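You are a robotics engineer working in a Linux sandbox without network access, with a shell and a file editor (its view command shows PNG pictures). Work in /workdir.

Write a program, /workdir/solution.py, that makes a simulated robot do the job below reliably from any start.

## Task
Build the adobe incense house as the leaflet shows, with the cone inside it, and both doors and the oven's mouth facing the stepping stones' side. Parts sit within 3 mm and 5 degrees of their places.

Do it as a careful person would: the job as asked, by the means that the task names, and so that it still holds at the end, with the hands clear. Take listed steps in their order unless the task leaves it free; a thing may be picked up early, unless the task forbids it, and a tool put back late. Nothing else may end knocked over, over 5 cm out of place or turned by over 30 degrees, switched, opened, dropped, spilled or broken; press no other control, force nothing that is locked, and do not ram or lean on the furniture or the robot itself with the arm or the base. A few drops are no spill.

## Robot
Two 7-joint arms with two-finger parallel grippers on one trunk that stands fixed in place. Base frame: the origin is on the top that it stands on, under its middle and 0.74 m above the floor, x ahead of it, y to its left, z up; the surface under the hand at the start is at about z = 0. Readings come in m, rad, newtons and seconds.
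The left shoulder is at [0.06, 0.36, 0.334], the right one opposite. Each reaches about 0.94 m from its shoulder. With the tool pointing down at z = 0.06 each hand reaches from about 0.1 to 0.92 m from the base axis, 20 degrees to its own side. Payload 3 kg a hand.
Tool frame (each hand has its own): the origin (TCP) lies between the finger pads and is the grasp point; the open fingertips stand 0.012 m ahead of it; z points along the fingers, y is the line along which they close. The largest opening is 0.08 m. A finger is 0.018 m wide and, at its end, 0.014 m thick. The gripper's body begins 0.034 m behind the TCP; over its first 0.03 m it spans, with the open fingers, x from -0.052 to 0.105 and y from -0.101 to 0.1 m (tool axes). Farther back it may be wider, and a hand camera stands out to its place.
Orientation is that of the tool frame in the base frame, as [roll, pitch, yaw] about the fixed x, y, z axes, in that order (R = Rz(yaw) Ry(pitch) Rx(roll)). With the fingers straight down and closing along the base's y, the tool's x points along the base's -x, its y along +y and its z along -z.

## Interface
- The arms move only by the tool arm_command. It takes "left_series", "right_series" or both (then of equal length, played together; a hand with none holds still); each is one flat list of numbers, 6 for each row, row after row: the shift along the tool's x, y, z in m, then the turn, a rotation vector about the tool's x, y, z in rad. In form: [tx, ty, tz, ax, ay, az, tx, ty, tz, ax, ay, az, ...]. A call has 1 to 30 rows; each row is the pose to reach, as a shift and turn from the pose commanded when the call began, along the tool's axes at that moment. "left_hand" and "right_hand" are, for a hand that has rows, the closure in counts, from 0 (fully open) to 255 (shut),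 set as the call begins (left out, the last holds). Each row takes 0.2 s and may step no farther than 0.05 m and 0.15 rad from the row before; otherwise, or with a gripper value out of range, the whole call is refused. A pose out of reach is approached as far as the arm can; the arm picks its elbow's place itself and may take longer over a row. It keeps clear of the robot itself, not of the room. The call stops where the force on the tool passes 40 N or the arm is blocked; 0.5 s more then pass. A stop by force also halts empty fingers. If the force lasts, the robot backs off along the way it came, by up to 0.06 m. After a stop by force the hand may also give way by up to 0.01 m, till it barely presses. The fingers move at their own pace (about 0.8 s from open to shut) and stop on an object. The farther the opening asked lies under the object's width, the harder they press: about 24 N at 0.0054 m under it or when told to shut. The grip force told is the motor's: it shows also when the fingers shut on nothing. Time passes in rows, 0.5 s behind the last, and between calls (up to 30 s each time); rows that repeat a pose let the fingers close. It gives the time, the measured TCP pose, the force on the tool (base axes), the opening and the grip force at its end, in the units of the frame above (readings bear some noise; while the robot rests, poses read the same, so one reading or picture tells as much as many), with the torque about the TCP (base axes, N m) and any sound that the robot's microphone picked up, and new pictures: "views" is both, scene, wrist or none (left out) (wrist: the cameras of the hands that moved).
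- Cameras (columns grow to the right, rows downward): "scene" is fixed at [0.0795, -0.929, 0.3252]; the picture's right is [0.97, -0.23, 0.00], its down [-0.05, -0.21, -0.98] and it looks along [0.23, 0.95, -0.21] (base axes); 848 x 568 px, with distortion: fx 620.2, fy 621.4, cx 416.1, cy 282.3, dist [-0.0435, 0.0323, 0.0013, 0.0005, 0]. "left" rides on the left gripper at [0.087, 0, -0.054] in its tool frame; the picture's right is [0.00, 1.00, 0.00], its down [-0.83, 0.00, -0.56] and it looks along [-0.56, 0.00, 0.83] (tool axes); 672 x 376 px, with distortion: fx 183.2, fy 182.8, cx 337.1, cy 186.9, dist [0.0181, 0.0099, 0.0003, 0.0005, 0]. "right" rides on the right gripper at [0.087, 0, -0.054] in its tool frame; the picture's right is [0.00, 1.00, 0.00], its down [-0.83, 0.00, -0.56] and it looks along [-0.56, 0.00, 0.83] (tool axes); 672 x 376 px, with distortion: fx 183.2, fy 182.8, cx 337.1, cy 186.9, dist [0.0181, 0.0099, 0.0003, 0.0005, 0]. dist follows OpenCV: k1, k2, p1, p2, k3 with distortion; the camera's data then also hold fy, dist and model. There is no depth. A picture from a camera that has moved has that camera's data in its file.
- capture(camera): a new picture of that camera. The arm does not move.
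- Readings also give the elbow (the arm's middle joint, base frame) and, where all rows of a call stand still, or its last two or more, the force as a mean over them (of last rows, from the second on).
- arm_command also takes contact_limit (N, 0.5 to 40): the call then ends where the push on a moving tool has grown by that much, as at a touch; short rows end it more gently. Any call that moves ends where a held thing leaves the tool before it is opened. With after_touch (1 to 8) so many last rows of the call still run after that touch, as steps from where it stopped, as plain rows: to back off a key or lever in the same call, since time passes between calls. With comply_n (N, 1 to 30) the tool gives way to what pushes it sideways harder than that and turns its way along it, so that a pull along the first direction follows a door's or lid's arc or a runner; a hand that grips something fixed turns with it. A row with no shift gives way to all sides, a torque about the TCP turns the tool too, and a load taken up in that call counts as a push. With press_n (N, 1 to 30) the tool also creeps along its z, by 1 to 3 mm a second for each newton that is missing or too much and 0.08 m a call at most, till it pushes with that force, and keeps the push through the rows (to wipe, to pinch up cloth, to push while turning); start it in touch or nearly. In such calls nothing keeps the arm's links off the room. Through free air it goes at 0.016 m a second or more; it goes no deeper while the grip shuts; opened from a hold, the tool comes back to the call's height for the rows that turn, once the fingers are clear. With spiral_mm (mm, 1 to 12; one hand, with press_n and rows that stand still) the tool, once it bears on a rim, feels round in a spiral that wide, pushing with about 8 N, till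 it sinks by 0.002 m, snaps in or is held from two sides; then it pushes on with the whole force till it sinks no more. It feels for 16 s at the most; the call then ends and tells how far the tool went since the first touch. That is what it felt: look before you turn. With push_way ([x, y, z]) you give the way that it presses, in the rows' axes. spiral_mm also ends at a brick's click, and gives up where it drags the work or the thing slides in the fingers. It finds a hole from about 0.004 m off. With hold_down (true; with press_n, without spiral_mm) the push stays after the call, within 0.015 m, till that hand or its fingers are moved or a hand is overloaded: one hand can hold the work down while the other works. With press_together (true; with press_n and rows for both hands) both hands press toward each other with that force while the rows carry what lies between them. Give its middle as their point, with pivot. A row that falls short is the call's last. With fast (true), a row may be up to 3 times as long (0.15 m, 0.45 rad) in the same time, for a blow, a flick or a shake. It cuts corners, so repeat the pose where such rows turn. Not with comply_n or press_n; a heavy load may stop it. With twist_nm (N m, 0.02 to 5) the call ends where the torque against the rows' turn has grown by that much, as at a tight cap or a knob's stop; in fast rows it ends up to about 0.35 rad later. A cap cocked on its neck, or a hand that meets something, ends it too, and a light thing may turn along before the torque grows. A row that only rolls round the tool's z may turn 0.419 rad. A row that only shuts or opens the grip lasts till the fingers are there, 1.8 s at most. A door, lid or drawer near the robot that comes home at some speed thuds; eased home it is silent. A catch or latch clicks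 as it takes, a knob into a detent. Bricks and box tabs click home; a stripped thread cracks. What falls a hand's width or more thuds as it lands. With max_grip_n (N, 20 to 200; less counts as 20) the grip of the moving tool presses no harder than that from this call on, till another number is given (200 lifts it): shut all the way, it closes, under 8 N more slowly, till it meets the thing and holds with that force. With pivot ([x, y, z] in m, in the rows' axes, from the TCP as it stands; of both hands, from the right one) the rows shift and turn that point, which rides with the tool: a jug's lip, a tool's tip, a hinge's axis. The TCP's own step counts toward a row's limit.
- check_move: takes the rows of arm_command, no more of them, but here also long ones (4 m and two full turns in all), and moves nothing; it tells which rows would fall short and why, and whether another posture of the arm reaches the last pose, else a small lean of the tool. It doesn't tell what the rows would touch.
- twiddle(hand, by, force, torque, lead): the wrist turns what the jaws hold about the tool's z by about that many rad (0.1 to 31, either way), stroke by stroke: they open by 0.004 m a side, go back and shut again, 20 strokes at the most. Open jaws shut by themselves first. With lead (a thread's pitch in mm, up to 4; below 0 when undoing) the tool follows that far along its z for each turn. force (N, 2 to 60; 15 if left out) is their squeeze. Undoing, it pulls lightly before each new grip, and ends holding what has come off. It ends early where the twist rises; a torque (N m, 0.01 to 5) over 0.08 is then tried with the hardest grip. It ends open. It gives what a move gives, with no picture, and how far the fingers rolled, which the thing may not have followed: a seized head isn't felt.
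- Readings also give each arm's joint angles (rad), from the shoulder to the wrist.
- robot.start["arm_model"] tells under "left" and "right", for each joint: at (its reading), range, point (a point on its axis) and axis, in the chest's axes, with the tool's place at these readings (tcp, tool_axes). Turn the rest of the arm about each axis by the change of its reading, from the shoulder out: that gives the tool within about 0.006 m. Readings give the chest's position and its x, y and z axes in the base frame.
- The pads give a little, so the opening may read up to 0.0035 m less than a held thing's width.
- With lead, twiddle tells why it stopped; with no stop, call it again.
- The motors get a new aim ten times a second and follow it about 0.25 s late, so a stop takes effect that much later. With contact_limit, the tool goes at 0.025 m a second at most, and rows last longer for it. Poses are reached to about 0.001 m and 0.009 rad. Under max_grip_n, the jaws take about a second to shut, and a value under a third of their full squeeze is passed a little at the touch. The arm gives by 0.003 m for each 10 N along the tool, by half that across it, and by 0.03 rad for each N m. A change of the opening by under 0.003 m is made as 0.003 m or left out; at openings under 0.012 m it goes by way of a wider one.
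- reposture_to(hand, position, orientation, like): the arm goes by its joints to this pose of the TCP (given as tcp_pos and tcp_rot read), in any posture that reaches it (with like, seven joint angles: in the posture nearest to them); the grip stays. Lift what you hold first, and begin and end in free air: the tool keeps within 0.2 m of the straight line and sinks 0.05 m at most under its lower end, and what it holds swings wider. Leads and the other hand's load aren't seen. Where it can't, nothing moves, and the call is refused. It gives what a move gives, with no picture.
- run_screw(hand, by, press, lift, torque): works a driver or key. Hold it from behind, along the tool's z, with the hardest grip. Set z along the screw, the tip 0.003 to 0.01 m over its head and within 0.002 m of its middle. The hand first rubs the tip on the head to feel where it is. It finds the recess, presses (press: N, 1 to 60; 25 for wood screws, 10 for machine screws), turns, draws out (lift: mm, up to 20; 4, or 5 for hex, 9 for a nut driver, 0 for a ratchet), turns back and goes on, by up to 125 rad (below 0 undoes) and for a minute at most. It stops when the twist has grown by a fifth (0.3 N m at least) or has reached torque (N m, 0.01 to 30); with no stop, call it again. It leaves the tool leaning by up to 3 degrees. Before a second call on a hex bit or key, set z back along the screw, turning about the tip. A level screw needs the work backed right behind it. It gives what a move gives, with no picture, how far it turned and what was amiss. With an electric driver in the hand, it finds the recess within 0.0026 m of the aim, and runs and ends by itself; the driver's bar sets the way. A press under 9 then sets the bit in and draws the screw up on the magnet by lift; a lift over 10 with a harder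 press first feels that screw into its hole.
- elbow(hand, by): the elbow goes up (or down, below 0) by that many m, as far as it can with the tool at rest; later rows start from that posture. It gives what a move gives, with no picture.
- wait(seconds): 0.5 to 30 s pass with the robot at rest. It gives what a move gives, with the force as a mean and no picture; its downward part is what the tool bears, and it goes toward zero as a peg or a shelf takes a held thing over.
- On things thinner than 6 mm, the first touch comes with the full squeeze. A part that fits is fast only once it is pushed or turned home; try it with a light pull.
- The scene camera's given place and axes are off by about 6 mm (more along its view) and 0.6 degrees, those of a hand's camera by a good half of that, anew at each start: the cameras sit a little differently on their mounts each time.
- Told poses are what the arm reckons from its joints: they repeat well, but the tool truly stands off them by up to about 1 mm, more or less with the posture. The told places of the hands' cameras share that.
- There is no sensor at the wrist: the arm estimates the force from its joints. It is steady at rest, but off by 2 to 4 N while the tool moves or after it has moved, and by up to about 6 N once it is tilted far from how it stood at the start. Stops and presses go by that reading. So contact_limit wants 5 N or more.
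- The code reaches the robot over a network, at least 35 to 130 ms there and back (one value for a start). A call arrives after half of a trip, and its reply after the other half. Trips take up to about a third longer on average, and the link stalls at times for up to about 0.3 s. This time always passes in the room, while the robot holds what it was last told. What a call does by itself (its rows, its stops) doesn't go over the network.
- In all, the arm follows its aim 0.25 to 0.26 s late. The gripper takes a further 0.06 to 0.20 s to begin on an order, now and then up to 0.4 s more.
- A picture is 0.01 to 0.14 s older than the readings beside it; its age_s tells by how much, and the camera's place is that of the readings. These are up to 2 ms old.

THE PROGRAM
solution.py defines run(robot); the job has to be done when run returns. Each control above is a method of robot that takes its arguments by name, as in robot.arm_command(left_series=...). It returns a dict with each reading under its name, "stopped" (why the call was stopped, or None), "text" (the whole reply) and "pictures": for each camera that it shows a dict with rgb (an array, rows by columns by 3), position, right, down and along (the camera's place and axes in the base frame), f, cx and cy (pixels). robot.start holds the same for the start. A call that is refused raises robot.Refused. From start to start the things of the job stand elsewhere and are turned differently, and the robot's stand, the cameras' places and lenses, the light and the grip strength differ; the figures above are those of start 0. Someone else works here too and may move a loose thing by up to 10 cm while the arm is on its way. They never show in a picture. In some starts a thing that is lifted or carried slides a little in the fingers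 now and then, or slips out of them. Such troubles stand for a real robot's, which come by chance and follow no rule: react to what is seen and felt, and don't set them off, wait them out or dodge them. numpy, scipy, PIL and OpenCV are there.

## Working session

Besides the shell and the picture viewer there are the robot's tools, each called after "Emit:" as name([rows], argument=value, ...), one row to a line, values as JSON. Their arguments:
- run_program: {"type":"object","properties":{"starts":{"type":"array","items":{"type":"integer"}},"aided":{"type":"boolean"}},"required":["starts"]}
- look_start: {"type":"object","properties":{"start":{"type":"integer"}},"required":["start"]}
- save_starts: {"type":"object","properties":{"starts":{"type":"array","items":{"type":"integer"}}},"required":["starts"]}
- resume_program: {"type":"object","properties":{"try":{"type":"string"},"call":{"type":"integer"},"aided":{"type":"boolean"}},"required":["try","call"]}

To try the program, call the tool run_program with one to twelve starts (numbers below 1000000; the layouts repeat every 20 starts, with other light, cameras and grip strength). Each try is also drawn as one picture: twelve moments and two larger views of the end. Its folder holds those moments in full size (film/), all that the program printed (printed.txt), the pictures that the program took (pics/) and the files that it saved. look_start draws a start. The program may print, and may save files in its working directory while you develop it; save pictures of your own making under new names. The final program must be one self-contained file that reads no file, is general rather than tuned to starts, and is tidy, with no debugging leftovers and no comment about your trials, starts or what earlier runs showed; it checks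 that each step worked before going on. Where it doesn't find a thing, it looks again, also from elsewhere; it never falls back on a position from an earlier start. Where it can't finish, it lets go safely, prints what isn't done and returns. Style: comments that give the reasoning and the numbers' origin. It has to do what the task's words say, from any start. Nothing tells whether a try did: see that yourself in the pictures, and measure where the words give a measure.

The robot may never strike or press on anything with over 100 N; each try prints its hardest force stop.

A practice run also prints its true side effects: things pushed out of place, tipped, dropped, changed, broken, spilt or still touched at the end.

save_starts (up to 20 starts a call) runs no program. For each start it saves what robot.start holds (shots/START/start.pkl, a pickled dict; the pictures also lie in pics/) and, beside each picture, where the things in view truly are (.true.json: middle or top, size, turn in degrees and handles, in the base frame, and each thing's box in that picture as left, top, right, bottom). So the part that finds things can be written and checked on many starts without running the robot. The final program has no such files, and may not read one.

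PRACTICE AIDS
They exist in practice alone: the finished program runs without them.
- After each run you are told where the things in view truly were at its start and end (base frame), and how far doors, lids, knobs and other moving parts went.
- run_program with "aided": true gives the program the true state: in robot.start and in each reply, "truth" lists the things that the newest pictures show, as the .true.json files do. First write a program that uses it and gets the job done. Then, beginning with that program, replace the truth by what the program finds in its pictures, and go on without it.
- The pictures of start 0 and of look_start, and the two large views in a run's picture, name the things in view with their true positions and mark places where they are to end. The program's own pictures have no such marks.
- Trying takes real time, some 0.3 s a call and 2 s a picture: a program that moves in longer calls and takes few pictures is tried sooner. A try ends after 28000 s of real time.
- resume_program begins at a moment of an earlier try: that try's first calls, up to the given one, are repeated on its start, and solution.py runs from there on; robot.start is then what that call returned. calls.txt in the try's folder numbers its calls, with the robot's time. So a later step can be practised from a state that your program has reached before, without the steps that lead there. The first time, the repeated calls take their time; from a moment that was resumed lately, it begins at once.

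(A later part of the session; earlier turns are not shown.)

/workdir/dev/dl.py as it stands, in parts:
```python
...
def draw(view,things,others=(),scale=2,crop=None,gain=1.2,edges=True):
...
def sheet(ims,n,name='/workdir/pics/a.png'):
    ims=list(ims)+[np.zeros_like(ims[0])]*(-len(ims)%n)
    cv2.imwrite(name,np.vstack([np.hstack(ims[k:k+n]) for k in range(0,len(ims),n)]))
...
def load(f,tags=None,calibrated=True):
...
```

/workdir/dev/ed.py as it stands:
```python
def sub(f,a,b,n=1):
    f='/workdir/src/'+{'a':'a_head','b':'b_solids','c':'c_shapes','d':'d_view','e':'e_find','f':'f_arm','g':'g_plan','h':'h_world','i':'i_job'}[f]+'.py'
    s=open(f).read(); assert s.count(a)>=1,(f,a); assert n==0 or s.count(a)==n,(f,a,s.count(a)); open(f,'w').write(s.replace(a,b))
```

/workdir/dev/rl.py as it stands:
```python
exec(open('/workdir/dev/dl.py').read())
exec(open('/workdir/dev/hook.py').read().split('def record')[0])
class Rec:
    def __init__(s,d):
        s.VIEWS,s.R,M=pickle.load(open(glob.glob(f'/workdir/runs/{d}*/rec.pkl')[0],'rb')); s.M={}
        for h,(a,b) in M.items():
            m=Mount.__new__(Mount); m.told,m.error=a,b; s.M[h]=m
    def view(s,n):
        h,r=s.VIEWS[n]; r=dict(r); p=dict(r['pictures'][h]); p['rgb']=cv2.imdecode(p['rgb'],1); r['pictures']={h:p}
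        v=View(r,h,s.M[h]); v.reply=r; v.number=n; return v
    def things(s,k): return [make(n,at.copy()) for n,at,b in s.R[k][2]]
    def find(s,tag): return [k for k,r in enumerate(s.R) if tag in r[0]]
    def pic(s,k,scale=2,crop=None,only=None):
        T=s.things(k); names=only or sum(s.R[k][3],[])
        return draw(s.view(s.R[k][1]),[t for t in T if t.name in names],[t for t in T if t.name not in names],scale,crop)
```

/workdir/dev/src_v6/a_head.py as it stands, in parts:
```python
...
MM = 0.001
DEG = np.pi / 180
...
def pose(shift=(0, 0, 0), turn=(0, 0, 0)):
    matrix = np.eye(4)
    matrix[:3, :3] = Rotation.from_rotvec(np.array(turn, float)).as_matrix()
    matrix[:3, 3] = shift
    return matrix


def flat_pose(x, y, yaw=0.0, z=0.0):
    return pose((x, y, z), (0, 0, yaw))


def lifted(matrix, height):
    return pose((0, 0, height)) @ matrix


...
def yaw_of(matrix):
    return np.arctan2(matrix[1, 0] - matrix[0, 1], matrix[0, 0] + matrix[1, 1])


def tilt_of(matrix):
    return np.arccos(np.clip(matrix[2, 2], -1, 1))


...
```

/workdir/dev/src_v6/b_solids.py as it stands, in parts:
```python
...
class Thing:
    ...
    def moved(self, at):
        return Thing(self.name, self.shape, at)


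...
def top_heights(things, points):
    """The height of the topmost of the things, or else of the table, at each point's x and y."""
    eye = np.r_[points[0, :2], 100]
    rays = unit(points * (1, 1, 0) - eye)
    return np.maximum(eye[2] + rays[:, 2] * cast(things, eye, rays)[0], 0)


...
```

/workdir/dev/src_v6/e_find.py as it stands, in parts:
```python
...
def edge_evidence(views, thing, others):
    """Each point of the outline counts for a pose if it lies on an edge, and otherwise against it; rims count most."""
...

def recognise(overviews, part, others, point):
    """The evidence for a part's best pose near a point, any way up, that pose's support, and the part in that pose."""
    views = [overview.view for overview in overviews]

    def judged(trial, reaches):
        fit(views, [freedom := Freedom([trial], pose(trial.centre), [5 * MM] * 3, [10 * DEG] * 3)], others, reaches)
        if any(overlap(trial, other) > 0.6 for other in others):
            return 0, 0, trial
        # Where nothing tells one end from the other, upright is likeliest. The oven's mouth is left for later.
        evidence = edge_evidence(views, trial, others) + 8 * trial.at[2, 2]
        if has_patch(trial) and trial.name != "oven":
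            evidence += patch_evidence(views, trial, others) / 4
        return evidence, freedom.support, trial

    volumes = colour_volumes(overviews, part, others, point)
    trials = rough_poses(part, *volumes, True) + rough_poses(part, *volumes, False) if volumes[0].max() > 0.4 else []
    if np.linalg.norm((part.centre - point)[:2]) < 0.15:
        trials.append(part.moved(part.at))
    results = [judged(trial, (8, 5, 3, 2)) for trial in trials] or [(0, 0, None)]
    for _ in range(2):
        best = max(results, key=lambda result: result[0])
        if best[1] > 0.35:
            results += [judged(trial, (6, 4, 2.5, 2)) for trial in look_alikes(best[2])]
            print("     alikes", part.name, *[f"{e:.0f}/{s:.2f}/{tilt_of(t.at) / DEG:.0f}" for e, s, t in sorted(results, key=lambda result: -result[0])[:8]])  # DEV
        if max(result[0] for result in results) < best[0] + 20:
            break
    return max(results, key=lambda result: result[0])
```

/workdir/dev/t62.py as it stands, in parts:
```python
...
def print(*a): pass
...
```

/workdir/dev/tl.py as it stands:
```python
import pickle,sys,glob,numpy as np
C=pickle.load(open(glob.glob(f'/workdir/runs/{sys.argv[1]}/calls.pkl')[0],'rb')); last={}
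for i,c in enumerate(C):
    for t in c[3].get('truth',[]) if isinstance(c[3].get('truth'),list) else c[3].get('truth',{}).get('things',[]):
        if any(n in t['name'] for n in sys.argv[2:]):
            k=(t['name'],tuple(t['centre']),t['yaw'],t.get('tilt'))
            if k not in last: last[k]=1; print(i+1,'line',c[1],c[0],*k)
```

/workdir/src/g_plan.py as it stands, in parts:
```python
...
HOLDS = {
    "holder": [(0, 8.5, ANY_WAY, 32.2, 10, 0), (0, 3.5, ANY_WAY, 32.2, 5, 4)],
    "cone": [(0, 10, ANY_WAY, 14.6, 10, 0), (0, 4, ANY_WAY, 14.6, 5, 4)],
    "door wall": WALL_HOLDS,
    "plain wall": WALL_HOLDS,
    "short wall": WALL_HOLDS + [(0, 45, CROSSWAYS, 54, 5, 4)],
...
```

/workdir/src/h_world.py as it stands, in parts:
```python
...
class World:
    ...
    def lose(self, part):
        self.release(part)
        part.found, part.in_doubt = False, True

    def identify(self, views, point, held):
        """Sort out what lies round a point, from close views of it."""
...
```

```bash
cd /workdir && export OMP_NUM_THREADS=1; python3 - <<'E'
import pickle
C=pickle.load(open('/workdir/runs/027_start144/calls.pkl','rb'))
L=open('/workdir/runs/027_start144/log.txt').read().split('\n')
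k=[i for i,c in enumerate(C) if c[2].get('left_hand')==255][-1]
for i in range(k-3,k+12):
    c=C[i]; r=c[3]
    if 'left_tcp_pos' in r: print(i+1,c[0],r['left_tcp_pos'],r['left_joint angles'],r['left_elbow'],[l[:200] for l in r['text'].split('\n') if not l.startswith(('left_','right_','chest','time','truth','left joints'))][:2])
E
grep -n "shown door wall" runs/027_start144/log.txt | head; python3 dev/tl.py 027_start144 "door wall" | tail -8
```

```text
431 arm_command [0.2986, 0.0972, 0.1119] [0.56, -0.065, 0.29, 2.869, 0.077, 0.332, 0.773] [0.0971, 0.309, 0.6542] []
432 arm_command [0.303, 0.0975, 0.1103] [0.546, -0.051, 0.288, 2.859, 0.042, 0.333, 0.792] [0.1019, 0.307, 0.6539] []
433 arm_command [0.303, 0.0975, 0.1103] [0.546, -0.051, 0.288, 2.859, 0.042, 0.333, 0.792] [0.1019, 0.307, 0.6539] []
434 wait [0.303, 0.0975, 0.1103] [0.546, -0.051, 0.288, 2.859, 0.042, 0.333, 0.792] [0.1019, 0.307, 0.6539] []
436 arm_command [0.3037, 0.0972, 0.0197] [0.709, 0.323, 0.037, 2.786, -0.323, 0.038, 1.063] [0.1931, 0.242, 0.608] []
437 arm_command [0.3027, 0.2166, 0.0204] [0.618, 0.265, -0.199, 2.995, -0.426, -0.124, 0.853] [0.201, 0.28, 0.618] []
438 arm_command [0.3023, 0.2412, 0.0201] [0.595, 0.267, -0.26, 3.023, -0.449, -0.154, 0.784] [0.2039, 0.2878, 0.618] []
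439 arm_command [0.3027, 0.2385, 0.0534] [-0.054, 0.086, 0.286, 3.032, -0.778, 0.038, 1.004] [0.1672, 0.3429, 0.6418] ["left hand out of reach, approached as far as the arm can: row 8 (row 8: the arm would meet the robot's body; short by 0.004 m and 0.0 rad)"]
440 arm_command [0.3028, 0.2384, 0.0532] [-0.052, 0.087, 0.283, 3.032, -0.777, 0.037, 1.004] [0.1679, 0.3429, 0.642] []
441 arm_command [0.3031, 0.2386, 0.0549] [-0.161, 0.082, 0.387, 3.032, -0.785, 0.047, 1.009] [0.1652, 0.345, 0.6431] ["left hand out of reach, approached as far as the arm can: row 1 (row 1: the arm would meet the robot's body; short by 0.005 m and 0.0 rad)"]
442 arm_command [0.3029, 0.2384, 0.0547] [-0.161, 0.082, 0.387, 3.032, -0.785, 0.047, 1.007] [0.166, 0.3459, 0.6431] ["left hand out of reach, approached as far as the arm can: row 1 (row 1: the arm would meet the robot's body; short by 0.006 m and 0.0 rad)"]
443 arm_command [0.3029, 0.2385, 0.0547] [-0.161, 0.082, 0.387, 3.032, -0.785, 0.047, 1.007] [0.166, 0.3459, 0.6431] ["left hand out of reach, approached as far as the arm can: row 1 (row 1: the arm would meet the robot's body; short by 0.006 m and 0.0 rad)"]
444 arm_command [0.3029, 0.2385, 0.0547] [-0.161, 0.082, 0.387, 3.032, -0.785, 0.047, 1.007] [0.166, 0.3459, 0.6431] ["left hand out of reach, approached as far as the arm can: row 1 (row 1: the arm would meet the robot's body; short by 0.006 m and 0.0 rad)"]
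20:     shown door wall 452 0.80
126:     shown door wall 182 0.50
160:     shown door wall 182 0.52
194:     shown door wall 188 0.69
171 line 88 arm_command door wall (0.336, 0.168, 0.042) -89.0 0
174 line 90 arm_command door wall (0.336, 0.169, 0.054) -89.0 0
175 line 90 arm_command door wall (0.336, 0.168, 0.099) -89.0 0
178 line 91 arm_command door wall (0.342, 0.172, 0.1) -85.0 5
179 line 91 arm_command door wall (0.303, 0.174, 0.02) -85.0 94
180 line 91 arm_command door wall (0.302, 0.175, 0.02) -84.0 91
437 line 195 arm_command door wall (0.295, 0.288, 0.013) -85.0 90
438 line 195 arm_command door wall (0.295, 0.311, 0.005) -86.0 90
```

```bash
cd /workdir && export OMP_NUM_THREADS=1; grep -n "make_long_wall(" -A2 src/c_shapes.py | tail -8; sed -n '/^def edge_evidence/,/^def heading_margin/p;/^def colour_match/,/^def /p;/^def nearest_views/,/^def /p' src/e_find.py | grep -v "^$"; for s in 148 137; do sed -n '/^DROP/,$p' runs/027_start$s/log.txt | grep "identify\|confirm" | head -7 | cut -c1-250; done
```

```text
38-    """A wall on a 6 mm tab, with three notches for the beams."""
39-    pieces = [block((-56, 56), (-5, 5), (6, 47), "adobe", 1.8), block((-half_tab, half_tab), (-5, 5), (0, 12), "adobe", 0.5)]
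--
76:    "door wall": make_long_wall(35, [teal_panel((-33, -10.5), (8.5, 42), -5), teal_panel((14.5, 34), (20.5, 39.7), -5)],
77-                                [back_opening((-30, -13.5), (11.5, 39)), back_opening((17.5, 31), (23.5, 36.7))]),
78:    "plain wall": make_long_wall(25),
79-    "short wall": Shape([block((-27, 27), (-5, 5), (6, 66.7), "adobe", 1.8), block((-15, 15), (-5, 5), (0, 12), "adobe", 0.5)]),
80-    "beam": Shape([block((-52, 52), (-5, 5), (0, 10), "timber", (1.2, 2.6, 2.6))]),
def colour_match(views, things, others):
    """For each colour of the things: how many pixels should show it, and the share that do."""
    tally = {}
    for view in views:
        pixels = view.project(np.vstack([thing.points for thing in things]))
        low, high = np.maximum(pixels.min(0), 1), np.minimum(pixels.max(0), np.array(view.rgb.shape[1::-1]) - 2)
        if (high - low).min() < 2:
            continue
        step = max(1.0, np.sqrt(np.prod(high - low) / 2500))
        pixels = np.mgrid[low[0]:high[0]:step, low[1]:high[1]:step].reshape(2, -1).T
        _, index, colours = cast(things + others + BODY + hand_things(view.tool, view.opening), view.eye, view.rays(pixels))
        own = (index >= 0) & (index < len(things))
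        for colour in set(colours[own]) & set(COLOURS):
            shares = membership(colour, sample(view.tones, pixels[own & (colours == colour)]))
            tally[colour] = tally.get(colour, 0) + np.array([len(shares), shares.sum()]) * step ** 2
    return {colour: (area, matched / area) for colour, (area, matched) in tally.items()}
def nearest_views(views, things, others, count):
def nearest_views(views, things, others, count):
    """The views that show the most of the things' outlines."""
    centre = np.mean([thing.centre for thing in things], axis=0)
    views = [view for view in views if view.inside(view.project(centre), -60)]
    shown = [sum(len(visible_outline(view, thing, others, 6)[0]) for thing in things) for view in views]
    return [views[number] for number in np.argsort(shown)[::-1][:count] if shown[number] > 2]
def settle(views, things, others, slack=5 * MM, reaches=(6, 4, 2.5, 2)):
def edge_evidence(views, thing, others):
    """Each point of the outline counts for a pose if it lies on an edge, and otherwise against it; rims count most."""
    total = 0.0
    for view in views:
        outline = visible_outline(view, thing, others, 1.5)
        if len(outline[0]):
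            total += (measure_edges(view, thing, outline, 1.5)[2] - 0.4) @ np.where(outline[4], 1, 0.4)
    return total
def has_patch(thing):
    return any(piece.colour in PATCH_SHARE for piece in thing.shape.pieces)
def heading_margin(views, thing, others, ways):
  confirm plain wall 600 0.28 [2.4 3.0 -24.6 -1.7 -5.8 -0.6]
  confirm short wall 293 0.41 [5.6 -11.5 36.5 -2.9 3.9 1.1]
  confirm short wall 330 0.41 [-0.6 8.9 -17.5 -1.3 -3.5 -1.2]
  identify [311.9 268.1 0.0 0.0 0.0 0.0] | short wall 75 0.67 [357.5 296.8 22.1 -68.6 78.0 -72.7] | door wall 105 0.62 [309.5 268.0 17.6 58.7 50.9 70.1] | plain wall 246 0.78 [309.4 268.0 17.8 -52.8 60.9 -83.5]
  identify [311.9 268.1 0.0 0.0 0.0 0.0] | short wall 22 0.43 [360.1 302.9 38.6 75.2 -14.0 -11.9] | door wall -148 0.32 [346.8 262.3 39.8 -77.7 -54.6 57.6]
  identify [304.0 328.0 0.0 0.0 0.0 0.0] | short wall 30 0.48 [358.9 296.7 6.0 3.9 3.3 -101.3] | door wall -234 0.26 [341.8 240.7 38.1 -73.3 -42.1 22.2]
  identify [400.0 277.0 0.0 0.0 0.0 0.0] | door wall -142 0.11 [263.4 279.5 67.3 1.3 1.9 -96.3] | short wall 25 0.48 [336.3 222.7 41.3 -83.8 6.3 -19.9]
  confirm plain wall 830 0.25 [-3.8 9.6 -10.6 0.4 -1.3 -1.2]
  confirm short wall 284 0.21 [1.8 -0.2 -8.6 -1.4 -1.7 -0.1]
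  confirm short wall 435 0.23 [2.2 -2.8 8.1 -1.9 0.3 0.5]
  identify [342.1 195.8 0.0 0.0 0.0 0.0] | short wall 53 0.56 [394.8 176.9 23.2 63.0 89.6 79.5] | door wall -179 0.29 [386.5 210.0 27.1 72.1 -62.8 -63.2] | plain wall 240 0.68 [340.2 195.3 17.8 47.1 68.2 93.6]
  identify [385.0 253.0 0.0 0.0 0.0 0.0] | door wall -154 0.30 [384.4 208.6 24.3 71.9 -65.1 -59.5] | short wall 153 0.78 [375.8 246.6 25.9 -92.8 65.6 -47.4] | plain wall -14 0.34 [384.1 208.5 23.9 70.2 -64.5 -60.9]
  identify [385.0 253.0 0.0 0.0 0.0 0.0] | door wall -86 0.39 [398.5 216.5 34.2 77.8 -61.4 -60.2] | short wall 88 0.65 [395.2 176.5 22.3 -83.5 57.8 -52.1] | plain wall 157 0.59 [336.9 194.1 28.5 -71.7 50.0 -56.3]
  confirm short wall 357 0.68 [-1.6 2.8 -5.8 -1.1 -1.5 -0.3]
```

```bash
cd /workdir && export OMP_NUM_THREADS=1; python3 - <<'E'
exec(open('/workdir/dev/ed.py').read())
sub('e','''def recognise(''','''def toppled(wall, others):
    """How a wall may lie that has keeled over where it last stood: leaning on something, flat, or hanging over an edge."""
    found = []
    for lean, shift in itertools.product((50, 70, 90, 108, -50, -70, -90, -108), (-8, 0, 8)):
        trial = wall.moved(flat_pose(*wall.at[:2, 3], yaw_of(wall.at)) @ pose(Y * shift * MM, X * lean * DEG))
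        points = trial.points
        found.append(wall.moved(lifted(trial.at, np.max(top_heights([other for other in others if other.name not in HOLDS], points) - points[:, 2]))))
    return found


def recognise(''')
sub('e','''        trials.append(part.moved(part.at))
''','''        trials.append(part.moved(part.at))
        # In a heap of walls the colours do not tell where one ends.
        if "wall" in part.name and tilt_of(part.at) < 30 * DEG:
            trials += sorted(toppled(part, others), key=lambda trial: -edge_evidence(views, trial, others))[:24]
''')
E
cat > dev/t65.py <<'E'
exec(open('/workdir/dev/rl.py').read())
run=sys.argv[1]; r=Rec(run); C=pickle.load(open(glob.glob(f'/workdir/runs/{run}/calls.pkl')[0],'rb')); L=open(glob.glob(f'/workdir/runs/{run}/log.txt')[0]).read().split('\n')
caps=[c for c in C if c[0]=='capture']; d=[i for i,l in enumerate(L) if l.startswith('DROP')][0]
ids=[i for i,l in enumerate(L) if l.startswith('  identify') and i>d]; sv=[i for i,l in enumerate(L) if l.startswith('  look plan') and i>d][0]
nums=[n for n,c in enumerate(caps) if sv<=c[1]<=ids[0]]; views=[r.view(n) for n in nums]; print(nums)
k=max(k for k,x in enumerate(r.R) if caps[x[1]][1]<d); w=World(); T=r.things(k)
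for it in w.items:
    m=[t for t in T if t.name==it.name]
    if m: it.at=m[0].at; it.found=True; T.remove(m[0])
point=np.array([float(x) for x in L[ids[0]].split('[')[1].split()[:3]])*MM
tr={(t['name'],tuple(t['centre']),t['tilt']) for n in nums for t in caps[n][3]['truth'] if 'wall' in t['name']}; print(tr)
for p in w.parts:
    if 'wall' in p.name: w.lose(p)
if len(sys.argv)>2: exec(open(sys.argv[2]).read())
else:
    t0=time.time(); w.identify(views,point,None); print(time.time()-t0,[(p.name,p.centre*1000) for p in w.parts if 'wall' in p.name and p.found])
sheet([draw(v,[p for p in w.parts if 'wall' in p.name and p.found],[i for i in w.items if i.found and 'wall' not in i.name],2,(620,480)) for v in views],3,f'/workdir/pics/{run[-3:]}.png')
E
(python3 dev/t65.py 027_start148 > /tmp/a.txt 2>&1 & python3 dev/t65.py 027_start137 > /tmp/b.txt 2>&1; wait); cat /tmp/a.txt /tmp/b.txt | grep -v alikes | cut -c1-260
```

```text
[49, 50, 51, 52, 53]
{('short wall', (0.39, 0.292, 0.019), 94), ('door wall', (0.295, 0.279, 0.026), 78), ('short wall', (0.386, 0.22, 0.015), 108), ('plain wall', (0.341, 0.264, 0.028), 73)}
     shown room 216 0.73
  identify [311.9 268.1 0.0 0.0 0.0 0.0] | short wall 75 0.67 [357.5 296.7 22.1 -68.6 78.0 -72.6] | door wall 1161 0.93 [263.7 285.3 19.2 -55.0 66.8 -82.6] | plain wall 247 0.79 [309.4 268.0 17.9 -52.8 60.9 -83.5]
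  registered door wall [263.7 285.3 20.8 -55.0 66.8 -82.6] rack False
  identify [311.9 268.1 0.0 0.0 0.0 0.0] | short wall 75 0.66 [357.5 296.8 22.1 -68.6 78.0 -72.7] | plain wall 248 0.93 [309.5 268.0 17.6 -52.7 60.7 -83.6]
  registered plain wall [309.5 268.0 17.6 -52.7 60.7 -83.6] rack False
  identify [311.9 268.1 0.0 0.0 0.0 0.0] | short wall 72 0.96 [355.3 224.5 25.9 87.4 75.3 54.4]
  registered short wall [355.3 224.5 25.4 87.4 75.3 54.4] None False
  identify [311.9 268.1 0.0 0.0 0.0 0.0] | short wall 89 0.97 [357.5 296.7 22.2 -68.7 77.9 -72.7]
  registered short wall [357.5 296.7 21.5 -68.7 77.9 -72.7] None False
193.25233578681946 [('door wall', array([ 295.6,  279.4,   28.6])), ('plain wall', array([ 340.9,  263.5,   27.9])), ('short wall', array([ 390.5,  292.4,   19.1])), ('short wall', array([ 386.6,  219.9,   14.8]))]
[49, 50, 51, 52, 53, 54]
{('door wall', (0.323, 0.198, 0.026), 78), ('plain wall', (0.37, 0.206, 0.028), 73), ('short wall', (0.406, 0.257, 0.015), 108), ('short wall', (0.426, 0.188, 0.019), 97)}
  identify [342.1 195.8 0.0 0.0 0.0 0.0] | short wall 54 0.58 [394.7 177.1 23.5 -83.4 58.5 -52.3] | door wall 1459 0.88 [292.0 188.6 18.9 -65.6 48.5 -59.7] | plain wall 237 0.68 [340.2 195.3 17.8 -62.7 43.3 -59.7]
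  registered door wall [292.0 188.6 20.4 -65.6 48.5 -59.7] rack False
  identify [342.1 195.8 0.0 0.0 0.0 0.0] | short wall 54 0.58 [394.7 177.1 23.5 -83.4 58.5 -52.3] | plain wall 260 0.83 [340.2 195.3 17.7 47.2 68.1 93.6]
  registered plain wall [340.2 195.3 17.7 47.2 68.1 93.6] rack False
  identify [342.1 195.8 0.0 0.0 0.0 0.0] | short wall 73 0.86 [394.7 177.1 23.5 -83.4 58.6 -52.1]
  registered short wall [394.7 177.1 21.6 -83.4 58.6 -52.1] None False
  identify [342.1 195.8 0.0 0.0 0.0 0.0] | short wall 89 0.93 [376.0 246.8 26.3 69.7 99.1 70.9]
  registered short wall [376.0 246.8 25.6 69.7 99.1 70.9] None False
218.2061734199524 [('door wall', array([ 322.8,  198.5,   28.4])), ('plain wall', array([ 369.9,  206.5,   28.0])), ('short wall', array([ 405.8,  257.3,   14.9])), ('short wall', array([ 425.9,  188.2,   17.5]))]
```

```bash
cd /workdir && cp -r src dev/src_v7 && wc -l src/* && cat build.py && cat dev/ed.py && cat dev/x8.py
```

```text
    58 src/a_head.py
   157 src/b_solids.py
   136 src/c_shapes.py
   285 src/d_view.py
   355 src/e_find.py
   201 src/f_arm.py
   419 src/g_plan.py
   400 src/h_world.py
   620 src/i_job.py
  2631 total
import glob,sys
src=''.join(open(f).read() for f in sorted(glob.glob('/workdir/src/*.py')))
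if 'final' in sys.argv:
    src=''.join(l for l in src.splitlines(True) if not l.rstrip().endswith('# DEV'))
else:
    src+=open('/workdir/dev/hook.py').read()
    for f in sys.argv[1:]: src+=open(f).read()
compile(src,'solution.py','exec'); open('/workdir/solution.py','w').write(src); print(len(src.splitlines()),'lines')
def sub(f,a,b,n=1):
    f='/workdir/src/'+{'a':'a_head','b':'b_solids','c':'c_shapes','d':'d_view','e':'e_find','f':'f_arm','g':'g_plan','h':'h_world','i':'i_job'}[f]+'.py'
    s=open(f).read(); assert s.count(a)>=1,(f,a); assert n==0 or s.count(a)==n,(f,a,s.count(a)); open(f,'w').write(s.replace(a,b))

# drop drill: the normal job, with the fingers opened once after the lift of some parts
DRILL = ["door wall", "plain wall", "short wall", "short wall"]; LAST = 6
del SEATS[LAST:]
_take = Builder.take
def _drill_take(self, part, arm, grasp, way):
    _take(self, part, arm, grasp, way)
    if part.name in DRILL and not getattr(part, "drilled", False) and not grasp.turning:
        part.drilled = True
        rnd = np.random.default_rng(int(abs(part.at[0, 3]) * 1e7))
        self.line_up()
        try:
            if rnd.random() < 0.3:
                route = self.find_way(arm, stance(*self.world.plinth.centre[:2], 0.18, *arm.stance[3:]))
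                if route:
                    rows = steps_along(arm.stance, route, 0.04, 0.11); arm.play(rows[:rnd.integers(1, len(rows) * 2 // 3 + 2)])
            else:
                arm.go(arm.stance + np.r_[rnd.uniform(-6, 6, 2) * MM, 0, rnd.uniform(-6, 6, 3) * DEG])
        except Trouble as t: print("drill", t)
        arm.grip(min(grasp.width + 0.012, 0.08)); arm.grip(0)
        print("DROP", part.name, show(arm.stance))
        raise Trouble("drill")
Builder.take = _drill_take
World.all_found = lambda self: all(item.found for item in self.parts + [self.plinth])
```

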